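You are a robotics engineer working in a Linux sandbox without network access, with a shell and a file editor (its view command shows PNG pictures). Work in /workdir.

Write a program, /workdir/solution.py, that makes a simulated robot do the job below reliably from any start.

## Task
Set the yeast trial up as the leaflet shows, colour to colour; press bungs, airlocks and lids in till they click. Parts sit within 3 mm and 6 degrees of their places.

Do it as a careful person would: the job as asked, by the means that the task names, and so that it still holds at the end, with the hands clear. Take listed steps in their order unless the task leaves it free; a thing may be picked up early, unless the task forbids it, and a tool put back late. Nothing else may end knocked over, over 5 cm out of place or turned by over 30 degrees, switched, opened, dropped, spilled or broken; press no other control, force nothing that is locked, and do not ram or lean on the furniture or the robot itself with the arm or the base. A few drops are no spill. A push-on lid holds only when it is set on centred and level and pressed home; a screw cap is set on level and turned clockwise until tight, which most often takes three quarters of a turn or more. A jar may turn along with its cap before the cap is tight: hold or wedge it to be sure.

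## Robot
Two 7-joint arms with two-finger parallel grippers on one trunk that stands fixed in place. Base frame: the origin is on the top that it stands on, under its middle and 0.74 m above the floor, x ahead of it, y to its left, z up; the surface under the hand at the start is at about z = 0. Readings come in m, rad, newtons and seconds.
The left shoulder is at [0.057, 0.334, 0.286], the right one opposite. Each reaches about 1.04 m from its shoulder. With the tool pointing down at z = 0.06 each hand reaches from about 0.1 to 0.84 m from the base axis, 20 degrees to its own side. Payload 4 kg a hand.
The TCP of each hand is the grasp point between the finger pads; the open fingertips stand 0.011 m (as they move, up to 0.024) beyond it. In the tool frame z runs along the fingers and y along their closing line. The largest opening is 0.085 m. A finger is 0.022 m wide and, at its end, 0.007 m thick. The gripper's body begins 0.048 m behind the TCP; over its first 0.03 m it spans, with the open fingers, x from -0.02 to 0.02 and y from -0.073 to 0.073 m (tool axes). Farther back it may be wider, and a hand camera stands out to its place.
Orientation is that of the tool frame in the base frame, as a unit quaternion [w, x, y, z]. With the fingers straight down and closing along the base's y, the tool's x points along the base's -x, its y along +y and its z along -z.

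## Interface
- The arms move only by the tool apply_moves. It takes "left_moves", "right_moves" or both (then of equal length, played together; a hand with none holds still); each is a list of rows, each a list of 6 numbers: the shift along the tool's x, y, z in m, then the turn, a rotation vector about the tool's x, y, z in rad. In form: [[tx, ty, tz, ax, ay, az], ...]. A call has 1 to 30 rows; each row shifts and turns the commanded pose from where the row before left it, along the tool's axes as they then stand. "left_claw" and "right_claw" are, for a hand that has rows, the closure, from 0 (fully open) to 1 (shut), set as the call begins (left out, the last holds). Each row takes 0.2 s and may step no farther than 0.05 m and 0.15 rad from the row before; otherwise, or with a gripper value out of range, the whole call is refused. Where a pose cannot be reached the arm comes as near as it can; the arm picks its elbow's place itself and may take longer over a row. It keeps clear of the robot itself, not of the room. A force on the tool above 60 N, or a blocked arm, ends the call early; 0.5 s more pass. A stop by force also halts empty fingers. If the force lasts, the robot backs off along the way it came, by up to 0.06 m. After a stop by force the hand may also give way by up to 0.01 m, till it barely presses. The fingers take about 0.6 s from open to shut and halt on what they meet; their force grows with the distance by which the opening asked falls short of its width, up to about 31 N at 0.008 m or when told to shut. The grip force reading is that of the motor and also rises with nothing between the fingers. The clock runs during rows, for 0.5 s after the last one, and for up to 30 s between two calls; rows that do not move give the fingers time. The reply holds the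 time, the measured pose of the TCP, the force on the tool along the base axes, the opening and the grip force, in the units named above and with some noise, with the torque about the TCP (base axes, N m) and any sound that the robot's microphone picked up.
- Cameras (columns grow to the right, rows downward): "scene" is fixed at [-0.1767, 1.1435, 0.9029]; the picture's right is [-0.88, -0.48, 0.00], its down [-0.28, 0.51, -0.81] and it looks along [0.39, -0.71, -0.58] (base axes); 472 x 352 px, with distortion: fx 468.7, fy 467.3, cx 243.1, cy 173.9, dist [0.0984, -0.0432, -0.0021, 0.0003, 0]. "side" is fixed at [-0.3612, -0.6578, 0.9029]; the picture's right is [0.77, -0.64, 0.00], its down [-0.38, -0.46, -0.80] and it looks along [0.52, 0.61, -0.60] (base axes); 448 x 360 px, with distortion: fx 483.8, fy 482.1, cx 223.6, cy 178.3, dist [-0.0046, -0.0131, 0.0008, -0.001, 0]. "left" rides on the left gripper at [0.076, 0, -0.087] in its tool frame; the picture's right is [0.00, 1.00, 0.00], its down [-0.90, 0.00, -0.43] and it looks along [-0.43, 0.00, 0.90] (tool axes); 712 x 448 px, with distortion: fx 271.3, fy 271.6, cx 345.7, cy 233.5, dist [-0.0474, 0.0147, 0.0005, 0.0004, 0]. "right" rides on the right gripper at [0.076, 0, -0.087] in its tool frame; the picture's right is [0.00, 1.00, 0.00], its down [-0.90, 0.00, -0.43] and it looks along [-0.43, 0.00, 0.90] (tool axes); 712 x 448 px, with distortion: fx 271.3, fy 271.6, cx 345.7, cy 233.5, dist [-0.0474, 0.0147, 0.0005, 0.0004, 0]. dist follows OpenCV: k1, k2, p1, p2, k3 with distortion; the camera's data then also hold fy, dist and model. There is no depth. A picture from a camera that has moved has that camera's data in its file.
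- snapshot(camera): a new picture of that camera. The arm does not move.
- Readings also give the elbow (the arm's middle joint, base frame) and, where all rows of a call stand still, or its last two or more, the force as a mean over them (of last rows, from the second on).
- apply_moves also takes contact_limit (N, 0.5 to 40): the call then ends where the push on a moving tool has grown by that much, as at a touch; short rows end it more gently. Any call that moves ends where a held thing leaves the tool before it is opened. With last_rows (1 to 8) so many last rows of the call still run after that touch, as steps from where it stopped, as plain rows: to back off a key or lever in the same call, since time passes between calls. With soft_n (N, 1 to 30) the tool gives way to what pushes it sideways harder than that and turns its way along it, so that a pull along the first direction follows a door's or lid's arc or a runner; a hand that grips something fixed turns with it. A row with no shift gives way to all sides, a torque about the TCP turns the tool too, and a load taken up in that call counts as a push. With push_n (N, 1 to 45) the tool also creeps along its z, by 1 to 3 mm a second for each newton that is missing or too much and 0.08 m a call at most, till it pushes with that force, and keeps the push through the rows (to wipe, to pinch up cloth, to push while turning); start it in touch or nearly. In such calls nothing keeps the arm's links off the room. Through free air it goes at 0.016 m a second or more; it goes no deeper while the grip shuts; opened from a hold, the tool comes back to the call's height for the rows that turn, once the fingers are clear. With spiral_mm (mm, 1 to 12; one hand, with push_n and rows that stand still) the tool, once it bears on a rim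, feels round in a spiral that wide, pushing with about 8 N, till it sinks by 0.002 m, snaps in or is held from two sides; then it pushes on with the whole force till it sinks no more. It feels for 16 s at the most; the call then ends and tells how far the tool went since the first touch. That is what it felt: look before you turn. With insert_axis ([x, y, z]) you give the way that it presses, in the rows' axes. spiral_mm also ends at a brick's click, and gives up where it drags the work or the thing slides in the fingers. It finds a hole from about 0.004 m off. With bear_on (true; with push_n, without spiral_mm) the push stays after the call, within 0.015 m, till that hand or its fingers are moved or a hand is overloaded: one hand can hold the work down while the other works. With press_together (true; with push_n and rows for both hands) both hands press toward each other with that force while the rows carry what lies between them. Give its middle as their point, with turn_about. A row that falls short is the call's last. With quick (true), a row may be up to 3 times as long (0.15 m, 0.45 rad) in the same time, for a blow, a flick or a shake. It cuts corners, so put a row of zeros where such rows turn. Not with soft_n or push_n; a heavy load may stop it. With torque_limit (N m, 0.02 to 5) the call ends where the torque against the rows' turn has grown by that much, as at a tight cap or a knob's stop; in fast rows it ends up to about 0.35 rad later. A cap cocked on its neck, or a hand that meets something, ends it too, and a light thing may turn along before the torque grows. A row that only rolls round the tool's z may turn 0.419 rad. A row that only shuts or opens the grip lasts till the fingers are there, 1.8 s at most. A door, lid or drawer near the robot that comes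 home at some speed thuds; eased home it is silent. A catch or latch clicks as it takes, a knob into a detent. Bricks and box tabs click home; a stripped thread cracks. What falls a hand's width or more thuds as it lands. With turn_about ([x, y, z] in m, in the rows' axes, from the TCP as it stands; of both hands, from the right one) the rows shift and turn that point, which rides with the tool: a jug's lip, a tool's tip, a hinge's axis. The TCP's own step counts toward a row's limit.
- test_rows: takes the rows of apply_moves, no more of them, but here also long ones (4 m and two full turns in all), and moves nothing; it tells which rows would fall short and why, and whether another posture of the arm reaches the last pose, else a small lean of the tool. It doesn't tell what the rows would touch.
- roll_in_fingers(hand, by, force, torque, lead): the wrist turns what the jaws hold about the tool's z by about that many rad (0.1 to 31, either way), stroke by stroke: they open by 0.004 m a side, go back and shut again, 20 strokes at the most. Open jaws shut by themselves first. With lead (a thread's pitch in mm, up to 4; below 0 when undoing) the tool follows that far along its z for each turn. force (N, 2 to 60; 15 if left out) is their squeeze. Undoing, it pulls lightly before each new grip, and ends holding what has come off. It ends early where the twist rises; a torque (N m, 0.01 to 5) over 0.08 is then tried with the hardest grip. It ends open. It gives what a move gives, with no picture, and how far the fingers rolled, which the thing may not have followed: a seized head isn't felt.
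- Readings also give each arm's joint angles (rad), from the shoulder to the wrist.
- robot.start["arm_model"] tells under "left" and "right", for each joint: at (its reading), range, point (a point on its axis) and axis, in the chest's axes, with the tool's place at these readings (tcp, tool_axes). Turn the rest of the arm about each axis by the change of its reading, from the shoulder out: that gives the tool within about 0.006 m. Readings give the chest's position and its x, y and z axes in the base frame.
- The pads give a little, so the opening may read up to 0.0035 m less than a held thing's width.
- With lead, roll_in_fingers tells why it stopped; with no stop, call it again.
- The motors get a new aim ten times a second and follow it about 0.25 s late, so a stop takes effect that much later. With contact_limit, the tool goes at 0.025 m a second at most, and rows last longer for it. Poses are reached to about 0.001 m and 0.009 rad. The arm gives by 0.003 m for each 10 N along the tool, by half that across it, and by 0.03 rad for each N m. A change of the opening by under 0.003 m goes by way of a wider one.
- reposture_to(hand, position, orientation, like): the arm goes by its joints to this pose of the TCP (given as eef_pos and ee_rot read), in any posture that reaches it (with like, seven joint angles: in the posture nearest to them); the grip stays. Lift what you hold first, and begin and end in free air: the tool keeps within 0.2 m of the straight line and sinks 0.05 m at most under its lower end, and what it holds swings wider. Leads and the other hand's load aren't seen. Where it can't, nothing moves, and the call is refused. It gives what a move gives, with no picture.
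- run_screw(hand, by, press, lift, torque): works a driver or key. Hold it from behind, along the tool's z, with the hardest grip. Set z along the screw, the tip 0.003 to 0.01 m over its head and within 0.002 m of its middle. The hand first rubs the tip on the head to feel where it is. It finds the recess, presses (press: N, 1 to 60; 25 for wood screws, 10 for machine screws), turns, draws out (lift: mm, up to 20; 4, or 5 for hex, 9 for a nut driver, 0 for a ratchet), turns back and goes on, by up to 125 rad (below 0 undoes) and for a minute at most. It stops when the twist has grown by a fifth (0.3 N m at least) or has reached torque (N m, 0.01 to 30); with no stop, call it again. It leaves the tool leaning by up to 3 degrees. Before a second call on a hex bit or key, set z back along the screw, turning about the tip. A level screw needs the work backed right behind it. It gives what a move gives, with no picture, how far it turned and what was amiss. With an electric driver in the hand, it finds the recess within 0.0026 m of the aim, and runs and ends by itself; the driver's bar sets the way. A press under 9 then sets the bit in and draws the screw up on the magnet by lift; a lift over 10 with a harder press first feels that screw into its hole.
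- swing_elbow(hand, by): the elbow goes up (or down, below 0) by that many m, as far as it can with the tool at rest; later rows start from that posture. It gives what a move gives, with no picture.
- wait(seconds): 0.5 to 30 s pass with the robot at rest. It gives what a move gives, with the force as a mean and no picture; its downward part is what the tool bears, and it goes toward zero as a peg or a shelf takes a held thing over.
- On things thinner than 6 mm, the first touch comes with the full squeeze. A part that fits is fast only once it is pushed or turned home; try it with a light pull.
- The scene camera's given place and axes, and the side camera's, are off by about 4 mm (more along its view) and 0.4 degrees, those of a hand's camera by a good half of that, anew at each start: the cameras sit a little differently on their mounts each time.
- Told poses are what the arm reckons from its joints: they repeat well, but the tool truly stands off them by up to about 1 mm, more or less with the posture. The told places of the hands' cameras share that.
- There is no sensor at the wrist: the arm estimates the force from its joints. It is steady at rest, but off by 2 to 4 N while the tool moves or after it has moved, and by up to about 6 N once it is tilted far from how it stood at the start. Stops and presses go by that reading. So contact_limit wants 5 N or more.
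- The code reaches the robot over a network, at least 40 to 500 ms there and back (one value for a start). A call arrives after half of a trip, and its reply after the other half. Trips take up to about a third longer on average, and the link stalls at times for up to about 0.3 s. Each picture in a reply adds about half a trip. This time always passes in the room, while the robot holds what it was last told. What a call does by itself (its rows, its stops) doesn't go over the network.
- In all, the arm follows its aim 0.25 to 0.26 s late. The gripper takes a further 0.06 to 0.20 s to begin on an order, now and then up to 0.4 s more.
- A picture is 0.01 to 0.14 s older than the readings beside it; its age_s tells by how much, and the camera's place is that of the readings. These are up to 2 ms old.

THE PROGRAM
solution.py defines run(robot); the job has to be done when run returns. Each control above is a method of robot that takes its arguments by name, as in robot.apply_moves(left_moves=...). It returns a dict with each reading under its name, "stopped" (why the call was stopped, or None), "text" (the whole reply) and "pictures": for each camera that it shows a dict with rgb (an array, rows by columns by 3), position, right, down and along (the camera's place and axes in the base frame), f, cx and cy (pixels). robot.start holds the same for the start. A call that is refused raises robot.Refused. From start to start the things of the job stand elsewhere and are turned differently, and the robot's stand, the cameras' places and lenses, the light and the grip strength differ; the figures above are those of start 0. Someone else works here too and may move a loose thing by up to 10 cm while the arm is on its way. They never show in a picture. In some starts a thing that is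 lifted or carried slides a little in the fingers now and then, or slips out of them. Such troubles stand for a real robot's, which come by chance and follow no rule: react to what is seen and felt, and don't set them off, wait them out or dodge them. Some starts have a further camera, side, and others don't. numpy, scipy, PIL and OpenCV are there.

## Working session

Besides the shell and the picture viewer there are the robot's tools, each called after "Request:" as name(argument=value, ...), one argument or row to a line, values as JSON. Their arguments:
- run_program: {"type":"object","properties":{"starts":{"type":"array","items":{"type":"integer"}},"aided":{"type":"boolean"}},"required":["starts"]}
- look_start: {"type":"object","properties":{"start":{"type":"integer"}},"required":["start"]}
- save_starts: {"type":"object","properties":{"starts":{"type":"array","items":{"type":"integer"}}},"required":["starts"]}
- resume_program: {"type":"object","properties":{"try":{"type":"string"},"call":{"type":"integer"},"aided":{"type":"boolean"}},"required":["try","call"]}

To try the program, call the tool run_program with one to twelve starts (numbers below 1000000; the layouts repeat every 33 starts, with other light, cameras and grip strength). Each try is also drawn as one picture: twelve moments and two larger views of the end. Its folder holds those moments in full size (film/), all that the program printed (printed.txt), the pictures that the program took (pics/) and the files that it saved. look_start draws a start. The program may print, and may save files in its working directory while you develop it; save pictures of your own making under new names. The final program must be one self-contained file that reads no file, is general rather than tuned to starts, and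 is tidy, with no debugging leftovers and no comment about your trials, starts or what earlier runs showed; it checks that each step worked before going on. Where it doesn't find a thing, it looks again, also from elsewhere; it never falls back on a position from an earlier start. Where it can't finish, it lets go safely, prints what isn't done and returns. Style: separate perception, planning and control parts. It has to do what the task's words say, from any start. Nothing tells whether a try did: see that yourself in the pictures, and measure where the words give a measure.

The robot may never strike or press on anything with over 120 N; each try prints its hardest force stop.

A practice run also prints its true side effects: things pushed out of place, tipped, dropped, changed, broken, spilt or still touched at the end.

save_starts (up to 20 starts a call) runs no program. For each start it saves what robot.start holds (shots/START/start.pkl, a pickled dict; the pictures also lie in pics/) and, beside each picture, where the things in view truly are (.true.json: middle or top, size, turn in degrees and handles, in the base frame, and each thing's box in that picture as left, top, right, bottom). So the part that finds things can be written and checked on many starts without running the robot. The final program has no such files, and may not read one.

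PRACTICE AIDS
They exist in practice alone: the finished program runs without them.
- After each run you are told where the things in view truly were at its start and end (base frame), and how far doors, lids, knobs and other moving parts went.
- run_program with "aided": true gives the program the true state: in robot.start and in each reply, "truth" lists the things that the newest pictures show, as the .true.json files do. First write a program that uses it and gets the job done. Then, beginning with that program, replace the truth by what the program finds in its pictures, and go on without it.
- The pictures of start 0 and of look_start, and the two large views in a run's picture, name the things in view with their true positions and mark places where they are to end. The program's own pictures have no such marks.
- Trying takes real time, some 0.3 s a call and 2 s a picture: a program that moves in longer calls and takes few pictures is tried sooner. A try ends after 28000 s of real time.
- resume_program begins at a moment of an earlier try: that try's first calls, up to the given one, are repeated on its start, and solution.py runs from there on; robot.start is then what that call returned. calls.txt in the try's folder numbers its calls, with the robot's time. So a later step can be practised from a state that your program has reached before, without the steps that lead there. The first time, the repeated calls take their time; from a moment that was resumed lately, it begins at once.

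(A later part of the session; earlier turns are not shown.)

```bash
cd /workdir; cat src/c2_planner.py
```

```text
@dataclass
class Holds:
    """The ways to grip one kind of part, as poses of the tool in the part's frame."""
    poses: np.ndarray
    widths: np.ndarray
    costs: np.ndarray          # for carrying the part at all
    fitting_costs: np.ndarray  # on top of that, for fitting it into its place
    shut: np.ndarray           # spheres of the fingers as they hold it
    open: np.ndarray           # and as they just clear it


# For each kind: heights of the pads' lowest corner on the part, and the tool's best tilt
# from the part's axis.  At a positive tilt the camera is on the side of the part's foot.
GRIP_HEIGHTS = {"bottle": (0.116, 0.050), "bung": (0.019, 0.011, 0.004), "airlock": (0.047, 0.060, 0.034, -0.005),
                "bell": (0.025, 0.016, 0.009), "lid": (0.0025, -0.004)}
BEST_TILT = {"bottle": 0, "bung": 0, "airlock": 45, "bell": 0, "lid": 0}
# For pressing a fitted part again: how high the pads' front corners are on it, and how far past its axis.
PINCHES = {"bung": (0.0275, 0.003), "airlock": (0.055, 0.01), "lid": (0.012, 0.01)}
PAD_WIDTH, PAD_LENGTH = 0.022, 0.037
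FINGER_SLACK = 0.0045
DEBUG=0


def side_grips(kind):
    """Poses of the fingertips on the sides of a part, each with the tool's tilt and a cost."""
    tilts = [sign * tilt for tilt in (15, 30, 45, 60, 75, 90, 110, 130) for sign in (1, -1)]
    for degrees, low, beside in itertools.product([0] + tilts, GRIP_HEIGHTS[kind], (0, 0.0035, 0.007)):
        tilt = np.radians(abs(degrees))
        x, z = np.array([np.cos(tilt), 0, -np.sin(tilt)]), np.array([-np.sin(tilt), 0, -np.cos(tilt)])
        corner = (beside + np.interp(abs(degrees), (0, 45, 90, 130), (0.011, 0, -0.009, 0.003))) * X + low * Z
        tips = frame(corner - PAD_WIDTH / 2 * x, z, x if degrees >= 0 else -x)
        cost = 40 * beside + 0.002 * abs(degrees) + 0.1 * (degrees < 0)
        yield tips, degrees, cost
        if not SHAPES[kind].long and abs(degrees) in (0, 30, 45, 60):    # it may stand on its head
            yield flipped(kind, np.eye(4)) @ tips, (180 - abs(degrees)) * (-1 if degrees >= 0 else 1), cost + 0.3


@functools.cache
def holds_for(kind):
    shape, rows = SHAPES[kind], []
    along = np.arange(0.0005, shape.length, 0.001)
    for tips, degrees, cost in side_grips(kind):
        x, _, z = transform(invert(tips), along[:, None] * Z).T
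        touched = along[(np.abs(x) < PAD_WIDTH / 2) & (np.abs(z + PAD_LENGTH / 2) < PAD_LENGTH / 2)]
        if len(touched) < 7:
            continue
        width = 2 * np.interp(touched, shape.heights[1:-1], shape.radii[1:-1]).max()
        fitting = (abs(degrees - BEST_TILT[kind]) / 60) ** 2 + 0.5 * (degrees < 0)
        if kind == "airlock" and degrees < 30:
            fitting += 3    # its stem would be out of the camera's sight
        rows.append((tips, width, cost + 0.15 * max(0, 10 - len(touched)), fitting))
    if not shape.long:    # end to end, which serves to get it out of a corner
        rows += [(frame(shape.length / 2 * Z - (shape.radius - 0.004) * X, -X, x), shape.length, 2.0, np.inf)
                 for x in (Y, -Y)]
    holds = []
    for tips, width, *costs in rows:
        pose = backed(tips, fingertip_reach(width))
        if clearance(transform(pose, HAND_SPHERES[:, :3]), HAND_SPHERES[:, 3], shape.solids(np.eye(4))) > 0.006:
            holds.append((pose, width, *costs, finger_spheres(width), finger_spheres(width + 2 * FINGER_SLACK)))
    return Holds(*(np.array(column) for column in zip(*holds)))


@dataclass
class Transfer:
    """One carry: the tool poses at which a hand takes a part and lets go of it."""
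    hand: str
    take: np.ndarray
    leave: np.ndarray
    held: np.ndarray    # the part's pose on the tool
    width: float        # between the pads as they hold it
    span: float         # and as they first meet it
    cost: float
    final: bool

    @property
    def goal(self):
        return self.leave @ self.held


class Planner:
    """Finds grips, viewpoints and ways for the arms that keep clear of everything known."""

    HOVER, LIFT = 0.09, 0.008
    WAY_OUT = (0, 0.012, 0.024, 0.036, 0.05, 0.07)
    SPINS = spins(24)

    def __init__(self, arms, scene):
        self.arms, self.scene = arms, scene
        self.random = np.random.default_rng(0)

    # ---- clearance

    def surroundings(self, hand, but=(), other_joints=None):
        """Solids around a hand; the other arm counts as parked unless its joints are given."""
        other = other_hand(hand)
        if other_joints is None:
            other_joints = self.parking(other)[1]
        return (self.scene.solids(but) + CAMERA_POST + [self.arms[other].column()]
                + self.arms[other].solids(other_joints))

    def arm_gap(self, hand, q, solids):
        arm = self.arms[hand]
        return clearance(arm.link_centres(arm.forward(q)[1]), arm.LINK_RADIUS, solids)

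    def hand_gap(self, hand, poses, spheres, solids, enough=0.03):
        return clearance(transform(poses, spheres[..., :3]), spheres[..., 3],
                         solids + [self.arms[hand].column()], enough)

    def gap(self, hand, q, spheres, solids):
        """Clearance of the whole arm with the spheres that ride on its tool."""
        poses = self.arms[hand].forward(q)[0]
        return np.minimum(self.hand_gap(hand, poses, spheres, solids), self.arm_gap(hand, q, solids))

    # ---- ways

    @functools.cache
    def parking(self, hand):
        side = np.sign(self.arms[hand].foot[1])
        pose = frame(self.arms[hand].foot + [0.15, side * 0.26, 0.38], -Z, X + 1.7 * side * Y)
        return pose, self.arms[hand].posture(pose[None])[0][0]

    def joint_line(self, hand, start, end, step):
        """Postures from start to end, so close that the tool moves by a step or a row's turn."""
        poses = self.arms[hand].forward(np.linspace(start, end, 25))[0]
        distance, angle = separation(poses[:-1], poses[1:])
        return np.linspace(start, end, 2 + int(24 * max(distance.max() / step, angle.max() / (3.3 * step))))

    def route(self, hand, start, goal, spheres, solids):
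        """A clear chain of (pose, posture) from the joints at the start to the goal pose, or None."""
        arm = self.arms[hand]
        here = arm.forward(start)[0][0]
        stops = [goal]
        for pose in (here, goal):
            upright = frame(pose[:3, 3], -Z, pose[:3, 0] - pose[:3, 2] * pose[2, 0])
            inward = arm.foot + 0.3 * unit((pose[:3, 3] - arm.foot) * [1, 1, 0])
            stops += [shifted(pose, rise * Z) for rise in (0.05, 0.11, 0.19)]
            stops += [backed(pose, 0.06), shifted(pose, [-0.1, 0, 0]), shifted(pose, [-0.1, 0, 0.12]),
                      shifted(upright, max(0.05, 0.38 - pose[2, 3]) * Z)]
            stops += [frame(inward + height * Z, -Z, upright[:3, 0]) for height in (0.29, 0.4)]
        for _ in range(3):
            chain = self._shortest_chain(hand, start, np.array(stops), spheres, solids)
            if chain:
                return chain
            picks = np.array(stops)[self.random.integers(len(stops), size=25)]
            stops += list(shifted(picks, self.random.normal([-0.02, 0, 0.02], 0.07, (len(picks), 3))))
        return None

    def _shortest_chain(self, hand, start, stops, spheres, solids):
        """The shortest way to the first of the stops, by any of the others."""
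        arm, wanted = self.arms[hand], 0.02
        postures, reached = arm.posture(stops)
        if not reached[0]:
            return None
        stops = np.concatenate([arm.forward(start)[0], stops[reached]])
        postures = np.vstack([start, postures[reached]])
        gaps = self.gap(hand, postures, spheres, solids)
        margins = np.minimum(wanted, gaps - 0.003)
        usable = {k for k in range(1, len(stops)) if k == 1 or gaps[k] > min(wanted, gaps[:2].min())}
        distances = separation(stops[:, None], stops)[0]
        lengths = 0.05 + np.maximum(distances, 0.15 * np.abs(postures[:, None] - postures).max(axis=-1))

        def clear(a, b):
            """Near an end that is close to something, the way may be as close as that end."""
            path = self.joint_line(hand, postures[a], postures[b], 0.015)
            gain = 0.004 * np.arange(len(path))
            needed = np.minimum(margins[a] + gain, margins[b] + gain[::-1])
            needed = np.minimum(needed, np.clip(margins[[a, b]].min() + 0.008, 0.012, wanted))
            return np.all(self.gap(hand, path, spheres, solids) >= needed)
        queue, done = [(0.0, 0.0, [0])], set()
        while queue:
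            _, length, chain = heapq.heappop(queue)
            last = chain[-1]
            if last in done or (last and not clear(*chain[-2:])):
                continue
            if last == 1:
                return [(stops[k], postures[k]) for k in chain[1:]]
            done.add(last)
            for k in usable - done:
                total = length + lengths[last, k]
                heapq.heappush(queue, (total + (k != 1) * lengths[k, 1], total, chain + [k]))
        return None

    def viewpoint(self, hand, start, eyes, target, spheres, solids):
        """Of the tool poses that look at the target from one of the eyes, a near and clear one
        that has the picture's long side along the table."""
        eyes = np.atleast_2d(eyes)
        cameras = (frame(eyes, target - eyes)[:, None] @ spins(12)).reshape(-1, 4, 4)
        poses = turned(cameras, -0.18 * cameras[:, :3, 0], cameras[:, :3, 3]) @ invert(CAMERA_MOUNT)
        postures, reached = self.arms[hand].posture(poses)
        costs = (0.3 * np.abs(postures - start).max(axis=1) + poses[:, 2, 2] - 3 * np.abs(poses[:, 1, 1])
                 + 0.5 * np.repeat(np.arange(len(eyes)), 12) / len(eyes))
        reached &= (self.gap(hand, postures, spheres, solids) > 0.025) & (self.arms[hand].room(postures) > 0.15)
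        return poses[reached][costs[reached].argmin()] if reached.any() else None

    def step_aside(self, hand, tool, spheres, solids):
        """A clear pose nearby from which the camera looks past the held part at what is under it."""
        camera = (tool @ CAMERA_MOUNT)[:3, 3] - tool[:3, 3]
        for share in (1, 0.6):
            pose = shifted(tool, share * (-0.05 * unit(camera * [1, 1, 0]) + 0.015 * Z))
            postures, reached = self.arms[hand].posture(line(tool, pose, 0.02))
            if reached.all() and self.arms[hand].room(postures).min() > 0.1 and self.gap(hand, postures, spheres, solids).min() > 0.012:
                return pose
        return None

    # ---- grips

    def access(self, hand, part, pose, wanted=True, final=False, but=(), span=None):
        """For each hold, the cost and the tool pose of its best use on the part at this pose:
        to come up to it with open fingers and carry it off, or the other way round.  With a
        span, the fingers open that wide and turn the part into this pose as they shut."""
        holds, arm = holds_for(part.kind), self.arms[hand]
        opened = holds.open
        if span:
            opened = np.broadcast_to(finger_spheres(span + 2 * FINGER_SLACK), opened.shape)
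            wanted = (holds.widths > 1.9 * part.shape.radius) & np.isfinite(holds.fitting_costs)
        stack = self.scene.stack(pose[:3, 3]) if final else []
        ground, board, *others = self.surroundings(hand, (part, *but, *stack))
        bearing = [ground, board] + [solid for below in stack for solid in below.solids()]
        solids = bearing + others
        pose = frame(pose[:3, 3], pose[:3, 2], Z + 0.01 * X)
        index = np.flatnonzero(np.broadcast_to(wanted, holds.costs.shape))
        tools = ((pose @ self.SPINS) @ holds.poses[index, None]).reshape(-1, 4, 4)
        index = np.repeat(index, len(self.SPINS))
        costs = 1.5 * np.abs(tools[:, 2, 1]) + 0.5 * (1 + tools[:, 2, 2]) ** 2

        def require(margins, comfort=1e-9):
            nonlocal index, tools, costs
            keep = margins > 0
            if DEBUG: print(hand,len(keep),keep.sum(),margins.max(initial=-9).round(4))
            costs = costs + 1.5 * (1 - ramp(margins, 0, comfort)) ** 2
            index, tools, costs = index[keep], tools[keep], costs[keep]

        def margin(poses, fingers):
            return np.minimum(self.hand_gap(hand, poses, fingers[index], others, 0.012) - 0.002,
                              0.5 * (self.hand_gap(hand, poses, HAND_SPHERES, solids) - 0.005)).min(axis=0)

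        require(0.55 - np.maximum(tools[:, 2, 2], np.abs(tools[:, 2, 1])))
        require(self.hand_gap(hand, tools, holds.shut[index], bearing, 0.003) - 0.0012)
        if span:
            require(self.hand_gap(hand, tools, opened[index], part.solids(), 0.003) - 0.002)
        require(margin(tools[None], opened))
        require(margin(np.stack([backed(tools, back) for back in (*self.WAY_OUT, self.HOVER)]), opened), 0.009)
        way_out = margin(np.stack([shifted(tools, rise * Z) for rise in self.WAY_OUT[1:]]), holds.shut)
        if not final:
            slanting = np.stack([backed(shifted(tools, self.LIFT * Z), back) for back in self.WAY_OUT])
            carried = self.hand_gap(hand, slanting @ invert(tools), part.shape.spheres(pose), others, 0.012).min(axis=0)
            way_out = np.maximum(way_out, np.minimum(margin(slanting, holds.shut), carried - 0.002))
        require(way_out, 0.004)
        for back, rise in ((0, 0), (self.HOVER, 0), (0, 0.06)):
            if len(index):
                postures, reached = arm.posture(shifted(backed(tools, back), rise * Z))
                margins = np.minimum(10 * (self.arm_gap(hand, postures, solids) - 0.008), arm.room(postures) - 0.12)
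                costs = costs + 0.01 * np.square(postures[:, 6])
                require(np.where(reached, margins, -1), 0.15)
        best_costs, best_tools = np.full(len(holds.costs), np.inf), np.zeros((len(holds.costs), 4, 4))
        order = np.argsort(-costs)
        best_costs[index[order]], best_tools[index[order]] = costs[order], tools[order]
        return best_costs, best_tools

    def takes(self, part, pose, but=(), span=None):
        """For each hand, what it costs to take the part with each hold, and the tool poses."""
        holds = holds_for(part.kind)
        options = {}
        for hand in HANDS:
            costs, tools = self.access(hand, part, pose, but=but, span=span)
            if part.kind == "bottle":    # it would swing in a grip far to the side of its middle
                lever = norm((tools[:, :3, 3] - transform(pose, 0.055 * Z[None]))[:, :2])
                costs = np.where(lever > 0.035, np.inf, costs)
            options[hand] = costs + holds.costs, tools
        return options

    def carry(self, part, takes, goal, final):
        """The cheapest way to bring the part to the goal in one grip, or None."""
        holds, best = holds_for(part.kind), None
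        for hand, (costs, tools) in takes.items():
            if np.isfinite(costs).any():
                leave_costs, leaves = self.access(hand, part, goal, np.isfinite(costs), final)
                total = costs + leave_costs + (holds.fitting_costs if final else 0)
                k = total.argmin()
                if np.isfinite(total[k]) and (best is None or total[k] < best.cost):
                    best = Transfer(hand, tools[k], leaves[k], invert(holds.poses[k]),
                                    holds.widths[k], holds.widths[k], total[k], final)
        return best

    def free_spots(self, part):
        """Points on the board with room around them, the best first."""
        bench = self.scene.bench
        low, high = np.array(bench.BOARD)
        points = transform(bench.pose, grid(low + 0.04, high - 0.035, 0.015).reshape(-1, 3))
        fixed = [*bench.furniture, *CAMERA_POST, *(arm.column() for arm in self.arms.values())]
        loose = [solid for other in self.scene.parts if other is not part for solid in other.solids()]
        room = np.minimum(clearance((points + 0.03 * Z)[:, None], 0, loose, 0.075),
                          clearance((points + 0.03 * Z)[:, None], 0, fixed, 0.11) - 0.035)
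        scores = room - 0.08 * norm(points - bench.pose[:3, 3] + 0.12 * X)
        scores[room < part.shape.radius + 0.02] = -np.inf
        spots = []
        while np.isfinite(scores.max()) and len(spots) < 4:
            spots.append(points[scores.argmax()])
            scores[norm(points - spots[-1]) < 0.11] = -np.inf
        return spots

    def room_for(self, part, pose):
        """The gap between the part at this pose and all else but what it rests on."""
        spheres = part.shape.spheres(pose)
        return clearance(spheres[:, :3], spheres[:, 3], self.scene.solids((part,))[2:])

    def put_down(self, part, takes, onward=lambda pose: 0, good_enough=3):
        """The best way to set the part down in the open, or None; onward(pose) is the cost
        of what then remains to be done with it."""
        bench, best, least = self.scene.bench, None, np.inf
        for lying in (False, True)[part.kind == "airlock":]:
            for spot in self.free_spots(part):
                for yaw in (-np.pi / 2, np.pi / 2, np.pi, 0) if lying else (None,):
                    goal = resting_poses(part.kind, bench, spot[None], yaw if yaw is None else np.array([yaw]))[0]
                    if self.room_for(part, goal) < 0.012:
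                        continue
                    transfer = self.carry(part, takes, goal, False)
                    if transfer and transfer.cost < least:
                        transfer.cost += onward(goal) + 2 * (lying and part.kind != "airlock")
                        if transfer.cost < least:
                            best, least = transfer, transfer.cost
                        if least < good_enough:
                            return best
            if best:
                break
        return best

    def unload(self, hand, part, held, width):
        """A way to set down the part in the hand, by the known hold that is most like its own."""
        holds, own = holds_for(part.kind), invert(held)
        unlike = (norm(holds.poses[:, 2, :3] - own[2, :3]) + 30 * np.abs(holds.poses[:, 2, 3] - own[2, 3]))
        costs = np.where(unlike <= np.sort(unlike)[3], unlike, np.inf)
        return self.put_down(part, {hand: (costs, holds.poses)})

    def into_the_open(self, part):
        """A way to bring the part to a free spot, or None.  Where the fingers can't take a lying
        part squarely, they take it askew and turn it as they shut."""
        transfer = self.put_down(part, self.takes(part, part.pose))
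        if transfer or not part.lies:
            return transfer
        low, high, radius = max(part.shape.blocks, key=lambda block: block[2])
        pivot = part.pose[:3, 3] + (low + high) / 2 * part.axis
        for skew in np.radians([20, -20, 32, -32, 44, -44]):
            pose = turned(part.pose, skew * Z, pivot)
            span = (2 * radius + PAD_WIDTH * abs(np.sin(skew))) / np.cos(skew) + 0.004
            if span + 2 * FINGER_SLACK < FULL_OPENING and self.room_for(part, pose) > 0:
                transfer = self.put_down(part, self.takes(part, pose, span=span))
                if transfer:
                    return replace(transfer, span=span)
        return None

    def next_transfer(self, part, seat):
        """The next carry toward the part's seat: straight there, or to a better place first."""
        takes = self.takes(part, part.pose)
        direct = self.carry(part, takes, seat, True)
        unavoidable = min(costs.min() for costs, _ in takes.values())
        if not np.isfinite(unavoidable):
            return self.into_the_open(part)
        if direct and part.leans and not part.shape.long:    # it can't be measured well enough so
            direct.cost += 10
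        if direct and direct.cost < unavoidable + 2.5:
            return direct

        def onward(pose):
            transfer = self.carry(part, self.takes(part, pose), seat, True)
            return 1.5 + transfer.cost if transfer else 20.0
        staged = self.put_down(part, takes, onward, unavoidable + 3)
        return staged if staged and (direct is None or staged.cost < direct.cost) else direct

    def pinch(self, part):
        """A hand, a tool pose and an opening by which the pads' corners take a fitted part
        from the side, between its carrier and what it carries."""
        height, beyond = PINCHES[part.kind]
        hold = frame(np.zeros(3), -X - Z, X - Z)
        corner = height * Z - beyond * X
        hold = backed(shifted(hold, corner + PAD_WIDTH / 2 * hold[:3, 0]), fingertip_reach(2 * part.shape.radius))
        tools = (frame(part.pose[:3, 3]) @ self.SPINS @ (hold @ spins(2))[:, None]).reshape(-1, 4, 4)
        opening, best, most = 2 * part.shape.radius + 0.022, (None, None), 0.01
        spheres = np.vstack([HAND_SPHERES, finger_spheres(opening)])
        for hand, arm in self.arms.items():
            solids, margins = self.surroundings(hand, self.scene.stack(part.middle)), []
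            for back in (0, self.HOVER):
                postures, reached = arm.posture(backed(tools, back))
                margins += [reached * self.gap(hand, postures, spheres, solids), 0.05 * arm.room(postures)]
            margins = np.min(margins, axis=0)
            if margins.max() > most:
                best, most = (hand, tools[margins.argmax()]), margins.max()
        return *best, opening

    def take_cost(self, part, pose, but=()):
        return min(costs.min() for costs, _ in self.takes(part, pose, but).values())

    def gets_shut_in(self, part):
        """Whether the part is better taken now than at its turn, when the stacks stand."""
        scene = self.scene
        if part.kind == "bottle" or scene.bench.holder.distance(part.middle) > 0.09:
            return False
        earlier = [other for other in scene.parts if STEPS.index(other.kind) <= STEPS.index(part.kind)]
        scene.ghosts = scene.finished_stacks()
        later = self.take_cost(part, part.pose, earlier)
        scene.ghosts = []
        return later > 1.5 and self.take_cost(part, part.pose, earlier) <= later - 0.7

    def blocker(self, part):
        """The loose neighbour that keeps the fingers from this part, or None."""
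        gaps = {other: norm(other.middle - part.middle) for other in self.scene.loose() if other is not part}
        neighbours = sorted((other for other in gaps if gaps[other] < 0.16), key=gaps.get)
        for count, other in enumerate(neighbours, 1):
            if np.isfinite(self.take_cost(part, part.pose, neighbours[:count])):
                return other
        return next((other for other in neighbours if gaps[other] < 0.09), None)

    def finger_gap(self, hand, tool, width, stack):
        """How far the shut fingers keep from the parts of a stack."""
        return self.hand_gap(hand, tool, finger_spheres(width), [solid for part in stack for solid in part.solids()])

    def widest_opening(self, hand, part, tool, width, stack=()):
        """How far the fingers may open around the part at this tool pose and on the way to it."""
        solids = self.surroundings(hand, (part, *stack))[2:]
        floor = self.scene.solids()[:2]
        way = np.array([backed(tool, back) for back in (*self.WAY_OUT, self.HOVER)])
        for slack in (0.012, 0.009, 0.0065):
            fingers = finger_spheres(min(FULL_OPENING, width + 2 * slack))
            if self.hand_gap(hand, way, fingers, solids).min() > 0.006 and self.hand_gap(hand, tool, fingers, floor) > 0.002:
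                return min(FULL_OPENING, width + 2 * slack)
        return width + 2 * FINGER_SLACK

    def way_out(self, hand, part, pose, tool, width):
        """The tool poses by which a part at this pose is lifted clear: straight up if there is room."""
        solids = self.surroundings(hand, (part,))[2:]
        spheres = np.vstack([HAND_SPHERES, finger_spheres(width), part.shape.spheres(invert(tool) @ pose)])
        lifted = shifted(tool, self.LIFT * Z)
        ways = [np.array([lifted, *(shifted(tool, rise * Z) for rise in self.WAY_OUT[2:])]),
                np.array([backed(lifted, back) for back in self.WAY_OUT])]
        return max(ways, key=lambda way: self.hand_gap(hand, way[1:], spheres, solids, 0.008).min())
```

```bash
cd /workdir; cat src/b2_finding.py
```

```text
def part_outline(kind, colour, solids=()):
    """The outline function of a part: its silhouette, creases and changes of surface."""
    shape = SHAPES[kind]
    heights, radii, normals = shape.heights, shape.radii, shape.normals
    tint = COLOURS.index(colour) if colour else PALE
    own_channels = np.array([{"tint": tint, "label": tint, "hole": ANY}.get(surface, PALE)
                             for surface in shape.surfaces])
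    counts = np.maximum(12, (2 * np.pi * radii / 0.0025).astype(int))
    ring = np.repeat(np.arange(1, len(radii) - 1), counts[1:-1])
    ring_angles = np.concatenate([np.arange(count) * 2 * np.pi / count for count in counts[1:-1]])
    bend = normals[ring - 1, 0] * normals[ring, 1] - normals[ring - 1, 1] * normals[ring, 0]
    counts = np.ceil(np.diff(heights) / 0.0025).astype(int)
    face = np.repeat(np.arange(len(counts)), counts)
    share = np.concatenate([(np.arange(count) + 0.5) / max(count, 1) for count in counts])

    def outline(pose, view):
        local = frame(pose[:3, 3], pose[:3, 2], view.eye - pose[:3, 3] + 1e-6)
        eye = transform(invert(local), view.eye[None])[0]
        channels = own_channels
        if kind == "bell" and abs(pose[2, 2]) > 0.7:    # its wall then takes on the colour of the wood
            channels = np.where(normals[:, 0] > 0.5, ANY, PALE)

        # Rings, where a face toward the camera meets one away from it, or an unlike one.
        radial = heading(ring_angles)
        on_rings = radii[ring, None] * radial + heights[ring, None] * Z
        below, above = (normals[k, :1] * radial + normals[k, 1:] * Z for k in (ring - 1, ring))
        sight = unit(eye - on_rings)
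        lower, upper = dot(below, sight), dot(above, sight)
        rim = (lower * upper < 0) & (bend > 0.05)
        both = np.minimum(lower, upper) > 0.1
        seam = both & (channels[ring - 1] != channels[ring])
        crease = both & ~seam & (bend > 0.6)
        upper_counts = np.where(rim, upper > 0, channels[ring] == tint)
        side = np.where(rim[:, None], below + above,
                        np.cross(np.cross(Z, radial), above) * np.where(upper_counts, 1, -1)[:, None])
        across = unit(np.cross(np.cross(Z, radial), sight))
        across *= np.sign(dot(across, side))[:, None]
        kinds = np.where(crease, ANY, np.where(upper_counts, channels[ring], channels[ring - 1]))
        keep = rim | seam | crease
        found = [(on_rings[keep], across[keep], kinds[keep])]

        # Lines along the faces, where the line of sight grazes them.
        height = heights[face] + share * np.diff(heights)[face]
        radius = radii[face] + share * np.diff(radii)[face]
        cosine = (radius - normals[face, 1] / normals[face, 0] * (eye[2] - height)) / max(eye[0], 1e-6)
        keep = np.abs(cosine) < 0.98
        for sign in (-1, 1):
            radial = heading(sign * np.arccos(cosine[keep]))
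            found.append((radius[keep, None] * radial + height[keep, None] * Z,
                          normals[face[keep], :1] * radial + normals[face[keep], 1:] * Z,
                          channels[face[keep]]))
        points, outward, kinds = (np.concatenate(column) for column in zip(*found))

        rays = points + np.arange(0.003, shape.length, 0.005)[:, None, None] * unit(eye - points)
        inside = norm(rays[..., :2]) < np.interp(rays[..., 2], heights, radii) - 0.0007
        points = transform(local, points)
        keep = ~inside.any(axis=0) & view.sees(points, solids)
        return points[keep], outward[keep] @ local[:3, :3].T, kinds[keep]
    return outline


def holes_outline(solids=()):
    """The outline function of the holder: the rims of its three holes."""
    radial = np.tile(heading(np.arange(48) * np.pi / 24), (3, 1))
    rims = (Bench.HOLE_RADIUS * radial + Bench.HOLDER_TOP * Z
            + np.repeat([-1, 0, 1], 48)[:, None] * Bench.HOLE_PITCH * Y)

    def outline(pose, view):
        points, outward = transform(pose, rims), radial @ pose[:3, :3].T
        sight = unit(points - view.eye)
        outward = unit(np.cross(np.cross(Z, outward), sight))
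        keep = view.sees(points, solids)
        return points[keep], outward[keep], np.full(keep.sum(), ANY)
    return outline


class Evidence:
    """What a set of views shows at points in space, leaving out what is explained already."""

    def __init__(self, views, shown, hidden):
        self.views = list(views)
        self.masks = [view.area(shown, hidden) for view in self.views]

    def explain(self, solids):
        for view, mask in zip(self.views, self.masks):
            for solid in solids:
                view.paint(mask, solid.hull(), 0)

    def samples(self, points):
        """For each view that has any of the points: it, their looks (0 to 1) and weights."""
        for view, mask in zip(self.views, self.masks):
            pixels, inside = view.project(points)
            if inside.any():
                column, row = np.moveaxis(np.round(pixels * inside[..., None]).astype(int), -1, 0)
                offset = points - view.eye
                yield (view, view.looks[row, column] / np.float32(255),
                       inside * mask[row, column] * 0.3 ** 2 / dot(offset, offset))

    def mean_looks(self, points):
        total, weight = np.zeros(points.shape[:-1] + (4,)), np.full(points.shape[:-1], 0.02)
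        for _, looks, weights in self.samples(points):
            total += looks * weights[..., None]
            weight += weights
        return total / weight[..., None]

    def visible(self, kind, pose):
        """The largest share of a part that any of the views would show."""
        points = transform(pose, surface_samples(kind)[0])
        return max((np.mean(weights > 0) for _, _, weights in self.samples(points)), default=0.0)

    def match(self, kind, poses):
        """How well a part fits at these poses (0 to 1), for each of the three colours."""
        points, normals, areas, surfaces = surface_samples(kind)
        points, normals = transform(poses, points), normals @ np.swapaxes(poses[:, :3, :3], 1, 2)
        coloured = np.isin(surfaces, ("tint", "label"))
        # Pale plastic takes on the colour of the wood unless it faces up.
        areas = areas * np.where(coloured, 1, 0.4 + 1.2 * np.maximum(normals[..., 2], 0))
        total, weight = np.zeros(points.shape[:2] + (4,)), np.zeros(points.shape[:2])
        for view, looks, weights in self.samples(points):
            weights = weights * areas * np.maximum(dot(normals, unit(view.eye - points)), 0)
            total += looks * weights[..., None]
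            weight += weights
        own, pale = total[..., :PALE], total[..., PALE:]
        fit = np.select([surfaces[:, None] == surface for surface in ("tint", "label", "juice")],
                        [own, 2 * own, np.maximum(pale, weight[..., None] * [0, 0.6, 0])], pale + 0.45 * own)
        factors = [fit[:, group].sum(axis=1) / (weight[:, group].sum(axis=1)[:, None] + 0.03 * areas[:, group].sum(axis=1)[:, None])
                   for group in (coloured, ~coloured) if group.any()]
        return np.prod(np.minimum(factors, 1.1), axis=0) ** (1 / len(factors))


@functools.cache
def surface_samples(kind):
    """Points spread over a part, with their normals, shares of its area and surfaces."""
    shape = SHAPES[kind]
    spacing = np.sqrt(shape.radius * (shape.length + shape.radius) / 11)
    rows = []
    for k, surface in enumerate(shape.surfaces):
        rise, spread = np.diff(shape.heights)[k], np.diff(shape.radii)[k]
        area = np.hypot(rise, spread) * np.pi * (2 * shape.radii[k] + spread)
        count = int(np.ceil(area / spacing ** 2 * (1.7 if surface in ("tint", "label") else 1)))
        for i in range(count * (surface != "hole")):
            share, radial = (i + 0.5) / count, heading(np.array(len(rows) * 2.399963))
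            radius = shape.radii[k] + share * spread
            rows.append((radius * radial + (shape.heights[k] + share * rise) * Z,
                         shape.normals[k, 0] * radial + shape.normals[k, 1] * Z,
                         area / count * radius / (shape.radii[k] + spread / 2), surface))
    points, normals, areas, surfaces = (np.array(column) for column in zip(*rows))
    return points, normals, areas / areas.sum(), surfaces


def grid(low, high, step):
    x, y = np.meshgrid(np.arange(low[0], high[0], step), np.arange(low[1], high[1], step), indexing="ij")
    return np.stack([x, y, np.zeros_like(x)], axis=-1)


def wood_chroma(views):
    """The chroma of the table top, which takes up most of what lies ahead of the robot."""
    points = grid((0.14, -0.45), (0.46, 0.45), 0.008).reshape(-1, 3)
    samples = [view.pixels(view.rgb, points[view.sees(points)]) for view in views]
    return np.median(chroma(np.concatenate(samples)), axis=0)


def find_bench(views):
    """Look for three pale hole floors in a row with wood around them."""
    step = 0.004
    points = grid((0.1, -0.6), (0.7, 0.6), step)
    evidence = Evidence(views, [Solid.box(np.eye(4), (0, -0.8, -0.01), (0.8, 0.8, 0))], [])
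    pale = evidence.mean_looks(points + Bench.HOLE_FLOOR * Z)[..., PALE].astype(np.float32)
    distance = norm(grid((-0.05, -0.05), (0.052, 0.052), step)[:25, :25] + [0.002, 0.002, 0])
    disc, ring = distance < 0.024, (distance > 0.036) & (distance < 0.05)
    holes = cv2.filter2D(pale, -1, (disc / disc.sum() - 1.5 * ring / ring.sum()).astype(np.float32))
    candidates = []
    for yaw in np.radians(np.arange(-30, 31, 3)):
        dx, dy = heading(yaw + np.pi / 2)[:2] * Bench.HOLE_PITCH / step
        row = [cv2.warpAffine(holes, np.array([[1, 0, k * dy], [0, 1, k * dx]]), holes.shape[::-1])
               for k in (-1, 0, 1)]
        score = np.mean(row, axis=0) + np.min(row, axis=0)
        best = np.unravel_index(score.argmax(), score.shape)
        candidates.append((score[best], frame(points[best], Z, heading(yaw))))
    score, pose = max(candidates, key=lambda candidate: candidate[0])
    near = [view for view in views if norm(view.eye - pose[:3, 3]) < 0.52]
    pose, support = align(pose, holes_outline(), near, 0.05 * Z,
                          covariance([0.01, 0.01, 1e-5], [1e-5, 1e-5, 0.05]), (6, 3, 2))
    return Bench(pose) if score > 0.2 and support > 0.25 else None


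def resting_poses(kind, bench, points, yaws=None):
    """Poses of a part with its middle over these points: upright, or lying along the yaws."""
    shape = SHAPES[kind]
    radius, half = shape.radius, shape.length / 2
    if yaws is None:
        axes, heights = Z, bench.height(points) + half
        if kind == "lid":    # over the board's edge it tips till its rim meets the table
            gap, outward = bench.off_board(points)
            tilts = np.radians(np.linspace(39, 19, 11))
            gaps = Bench.BOARD_TOP / np.tan(tilts) - radius * np.cos(tilts) + half * np.sin(tilts)
            tilt = np.interp(gap, gaps, tilts) * (gap > 0) * (gap < radius)
            axes = np.cos(tilt)[:, None] * Z + np.sin(tilt)[:, None] * outward
            heights = bench.height(points) + half * np.cos(tilt) + radius * np.sin(tilt)
    else:
        bearing = points + heading(yaws) * shape.length * {"airlock": 0.08, "bottle": -0.1}.get(kind, 0)
        radius, slope = (0.012, 0.1) if kind == "bung" else (radius, 0)
        axes, heights = unit(heading(yaws) + slope * Z), bench.height(bearing) + radius
    return frame(points * [1, 1, 0] + heights[:, None] * Z - half * axes, axes)


def flipped(kind, pose):
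    """The part in the same place, end for end."""
    return frame(transform(pose, SHAPES[kind].length * Z[None])[0], -pose[:3, 2])


DEBUG=0
class Fitter:
    """Fits loose parts to what a set of views shows."""

    def __init__(self, views, bench, known):
        self.views, self.bench = list(views), bench
        self.solids = [solid for part in known for solid in part.solids()]
        self.evidence = Evidence(views, [bench.table], [bench.holder, *bench.stand, *self.solids])

    def add(self, part):
        self.solids += part.solids()
        self.evidence.explain(part.solids())

    def match(self, kind, colour, pose):
        """How well the part fits there; a place that suits another colour better counts as none."""
        scores = self.evidence.match(kind, pose[None])[0]
        own = scores[COLOURS.index(colour)] if colour else scores.min()
        return own if colour is None or own >= scores.max() else -1.0

    def confirms(self, part):
        """Whether the part shows in the views, within a few millimetres of where it is known."""
        if self.match(part.kind, part.colour, part.pose) > 0.55:
            return True
        pose, support = self.settle(part.kind, part.colour, part.pose)
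        return support > 0.33 and norm(Part(part.kind, part.colour, pose).middle - part.middle) < 0.008

    def _rest(self, kind, pose):
        """The pose at rest that is nearest to this one."""
        middle, axis = transform(pose, SHAPES[kind].length / 2 * Z[None]), pose[:3, 2]
        if abs(axis[2]) < 0.6:
            return resting_poses(kind, self.bench, middle, np.arctan2(axis[1:2], axis[:1]))[0]
        upright = resting_poses(kind, self.bench, middle)[0]
        return upright if axis[2] > 0 else flipped(kind, upright)

    def settle(self, kind, colour, pose, reaches=(6, 3)):
        """Gives the best pose near this one, and how much of its outline is found."""
        middle = SHAPES[kind].length / 2 * Z
        point = transform(pose, middle[None])
        fixed = [solid for solid in (self.bench.board, *self.bench.furniture, *self.solids)
                 if solid.distance(point[0]) < 0.15]
        views = sorted(self.views, key=lambda view: norm(view.eye - point[0]) + 0.3 * ~view.sees(point, fixed)[0])
        outline = part_outline(kind, colour, fixed)

        def fit(start, rise, lean, reaches):
            spread = covariance([0.01, 0.01, rise], [lean, lean, 0.3])
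            return align(start, outline, views[:4], middle, spread, reaches)

        def fit_at_rest(start, reaches):
            start = self._rest(kind, start)
            if not Part(kind, colour, start).leans:
                return fit(start, 0.0001, 0.002, reaches)
            return fit(self._rest(kind, fit(start, 0.001, 0.03, reaches)[0]), 0.0003, 0.02, (3, 2))
        loose = fit(pose, 0.003, 0.1, reaches)[0]
        level, support = max(fit_at_rest(loose, (4, 2)), fit_at_rest(pose, reaches), key=lambda result: result[1])
        if self._may_lean(kind, loose):
            loose, loose_support = fit(loose, 0.002, 0.1, (3, 2))
            if 0.85 * loose_support > support and self._may_lean(kind, loose):
                return loose, loose_support
        return level, support

    def right_way_round(self, part):
        """The part's pose, end for end if need be.  It's a bell that looks the same both ways,
        except that its open end is dark."""
        if part.kind != "bell":
            return part.pose
        shape, votes = part.shape, 1.0
        end = 0.004 * heading(np.arange(8) * np.pi / 4) + shape.length / 2 * Z
        side = shape.radius * X + np.linspace(-1, 1, 8)[:, None] * shape.length / 3 * Z
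        dark = 0.36 if part.lies else 0.8
        for view in self.views:
            sight = view.eye - part.middle
            facing = unit(sight) @ part.axis
            points = transform(frame(part.middle, np.copysign(1, facing) * part.axis, sight), np.vstack([end, side]))
            if view.sees(points, self.bench.furniture + self.solids).all():
                shades = 1 + np.median(view.pixels(view.rgb, points).reshape(2, -1), axis=1)
                closed = np.clip(np.log(shades[0] / shades[1] / dark), -0.5, 0.5)
                votes += np.sign(facing) * closed * ramp(abs(facing), 0.3, 0.5) / dot(sight, sight)
        return part.pose if votes > 0 else flipped(part.kind, part.pose)

    def _may_lean(self, kind, pose):
        """Whether the part, at this pose, keeps above the ground and has something to lean on."""
        shape, bench = SHAPES[kind], self.bench
        rings = shape.radii[1:-1, None, None] * heading(np.arange(12) * np.pi / 6) + shape.heights[1:-1, None, None] * Z
        points = transform(pose, rings.reshape(-1, 3))
        ground = bench.height(points)
        propped = np.ptp(ground) > 0 or clearance(points, 0, bench.furniture + self.solids) < 0.004
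        return propped and np.min(points[:, 2] - ground * (np.ptp(ground) == 0)) > -0.002


class Search(Fitter):
    """Finds loose parts on the table."""

    LEAST_MATCH = 0.45
    RING = heading(np.arange(8) * np.pi / 4)

    def __init__(self, views, bench, known, around=None, radius=1.0):
        super().__init__(views, bench, known)
        low, high = np.array(bench.TABLE)
        self.points = transform(bench.pose, grid(low, high, 0.007).reshape(-1, 3))
        if around is not None:
            self.points = self.points[norm((self.points - around)[:, :2]) < radius]
        self.random = np.random.default_rng(0)

    def _guesses(self, kind):
        """Rows of x, y and yaw, which is NaN for upright, wherever there is more than wood."""
        shape, rows = SHAPES[kind], []
        channels = {"lid": slice(PALE), "bung": slice(PALE), "bell": slice(PALE, None)}.get(kind, slice(None))
        for lying in (False, True):
            height = shape.radius if lying else shape.length * 0.85
            points = self.points + (self.bench.height(self.points) + height)[:, None] * Z
            filled = self.evidence.mean_looks(points)[:, channels].sum(axis=1)
            spots = points[filled > 0.45, :2][::3 if kind == "bottle" else 1]
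            yaws = np.arange(12) * np.pi / 6 if lying else [np.nan]
            rows += [np.column_stack([spots, np.full(len(spots), yaw)]) for yaw in yaws]
        return np.vstack(rows)

    def _poses(self, kind, rows):
        points = np.column_stack([rows[:, :2], np.zeros(len(rows))])
        return np.where(np.isnan(rows[:, 2:, None]), resting_poses(kind, self.bench, points),
                        resting_poses(kind, self.bench, points, np.nan_to_num(rows[:, 2])))

    def _match(self, kind, rows):
        scores = np.empty((len(rows), 3))
        for k in range(0, len(rows), 400):
            poses = self._poses(kind, rows[k:k + 400])
            middles = transform(poses, SHAPES[kind].length / 2 * Z[None])
            taken = clearance(middles, 0, self.bench.furniture + self.solids) < 0.004
            scores[k:k + 400] = np.where(taken[:, None], -1, self.evidence.match(kind, poses))
            if kind == "bell":    # a sheen on the wood is pale, too, but all around
                around = self.evidence.mean_looks(middles + 0.03 * self.RING)[..., PALE]
                scores[k:k + 400] -= 0.7 * np.median(around, axis=1, keepdims=True)
        return scores

    def _climb(self, kind, row, channel):
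        for scale in (1.5, 1, 0.5):
            rows = row + self.random.normal(size=(30, 3)) * [0.004, 0.004, 0.2] * scale
            rows[0] = row
            row = rows[self._match(kind, rows)[:, channel].argmax()]
        return self._poses(kind, row[None])[0]

    def find(self, kind, colours, least_support):
        """The parts of this kind that are to be seen, one at the most for each colour given."""
        rows, colours, found = self._guesses(kind), list(colours), []
        scores, upright = self._match(kind, rows), np.isnan(rows[:, 2])
        for _ in range(len(colours) + 6):
            channels = [COLOURS.index(colour) if colour else 0 for colour in colours]
            if not colours or not len(rows) or scores[:, channels].max() < 0.7 * self.LEAST_MATCH:
                break
            best, choice = np.unravel_index(scores[:, channels].argmax(), (len(rows), len(channels)))
            colour, channel = colours[choice], channels[choice]
            near = norm(rows[:, :2] - rows[best, :2]) < 0.02
            starts = [self._climb(kind, rows[group][scores[group, channel].argmax()], channel)
                      for group in (near & upright, near & ~upright) if group.any()]
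            if kind == "bung":
                starts += [flipped(kind, start) for start in starts]
            fits = [self.settle(kind, colour, start) for start in starts]
            fits = [(pose, support, self.match(kind, colour, pose)) for pose, support in fits]
            pose, support, score = max(fits, key=lambda fit: fit[1] + 0.4 * fit[2])
            if DEBUG: print(kind,colour,pose[:3,3].round(3),pose[:3,2].round(1),[(round(f[1],2),round(f[2],2)) for f in fits],scores[best].round(2))
            if score < self.LEAST_MATCH - 0.12 * (support > 0.52) or support < least_support:
                scores[near, channel] = -1
                continue
            found.append(Part(kind, colours.pop(choice), pose, views=self.views))
            found[-1].score, found[-1].support = score, support
            found[-1].pose = self.right_way_round(found[-1])
            self.add(found[-1])
            near = norm(rows[:, :2] - rows[best, :2]) < SHAPES[kind].length + 0.05
            scores[near] = np.minimum(scores[near], self._match(kind, rows[near]))
        return found
```

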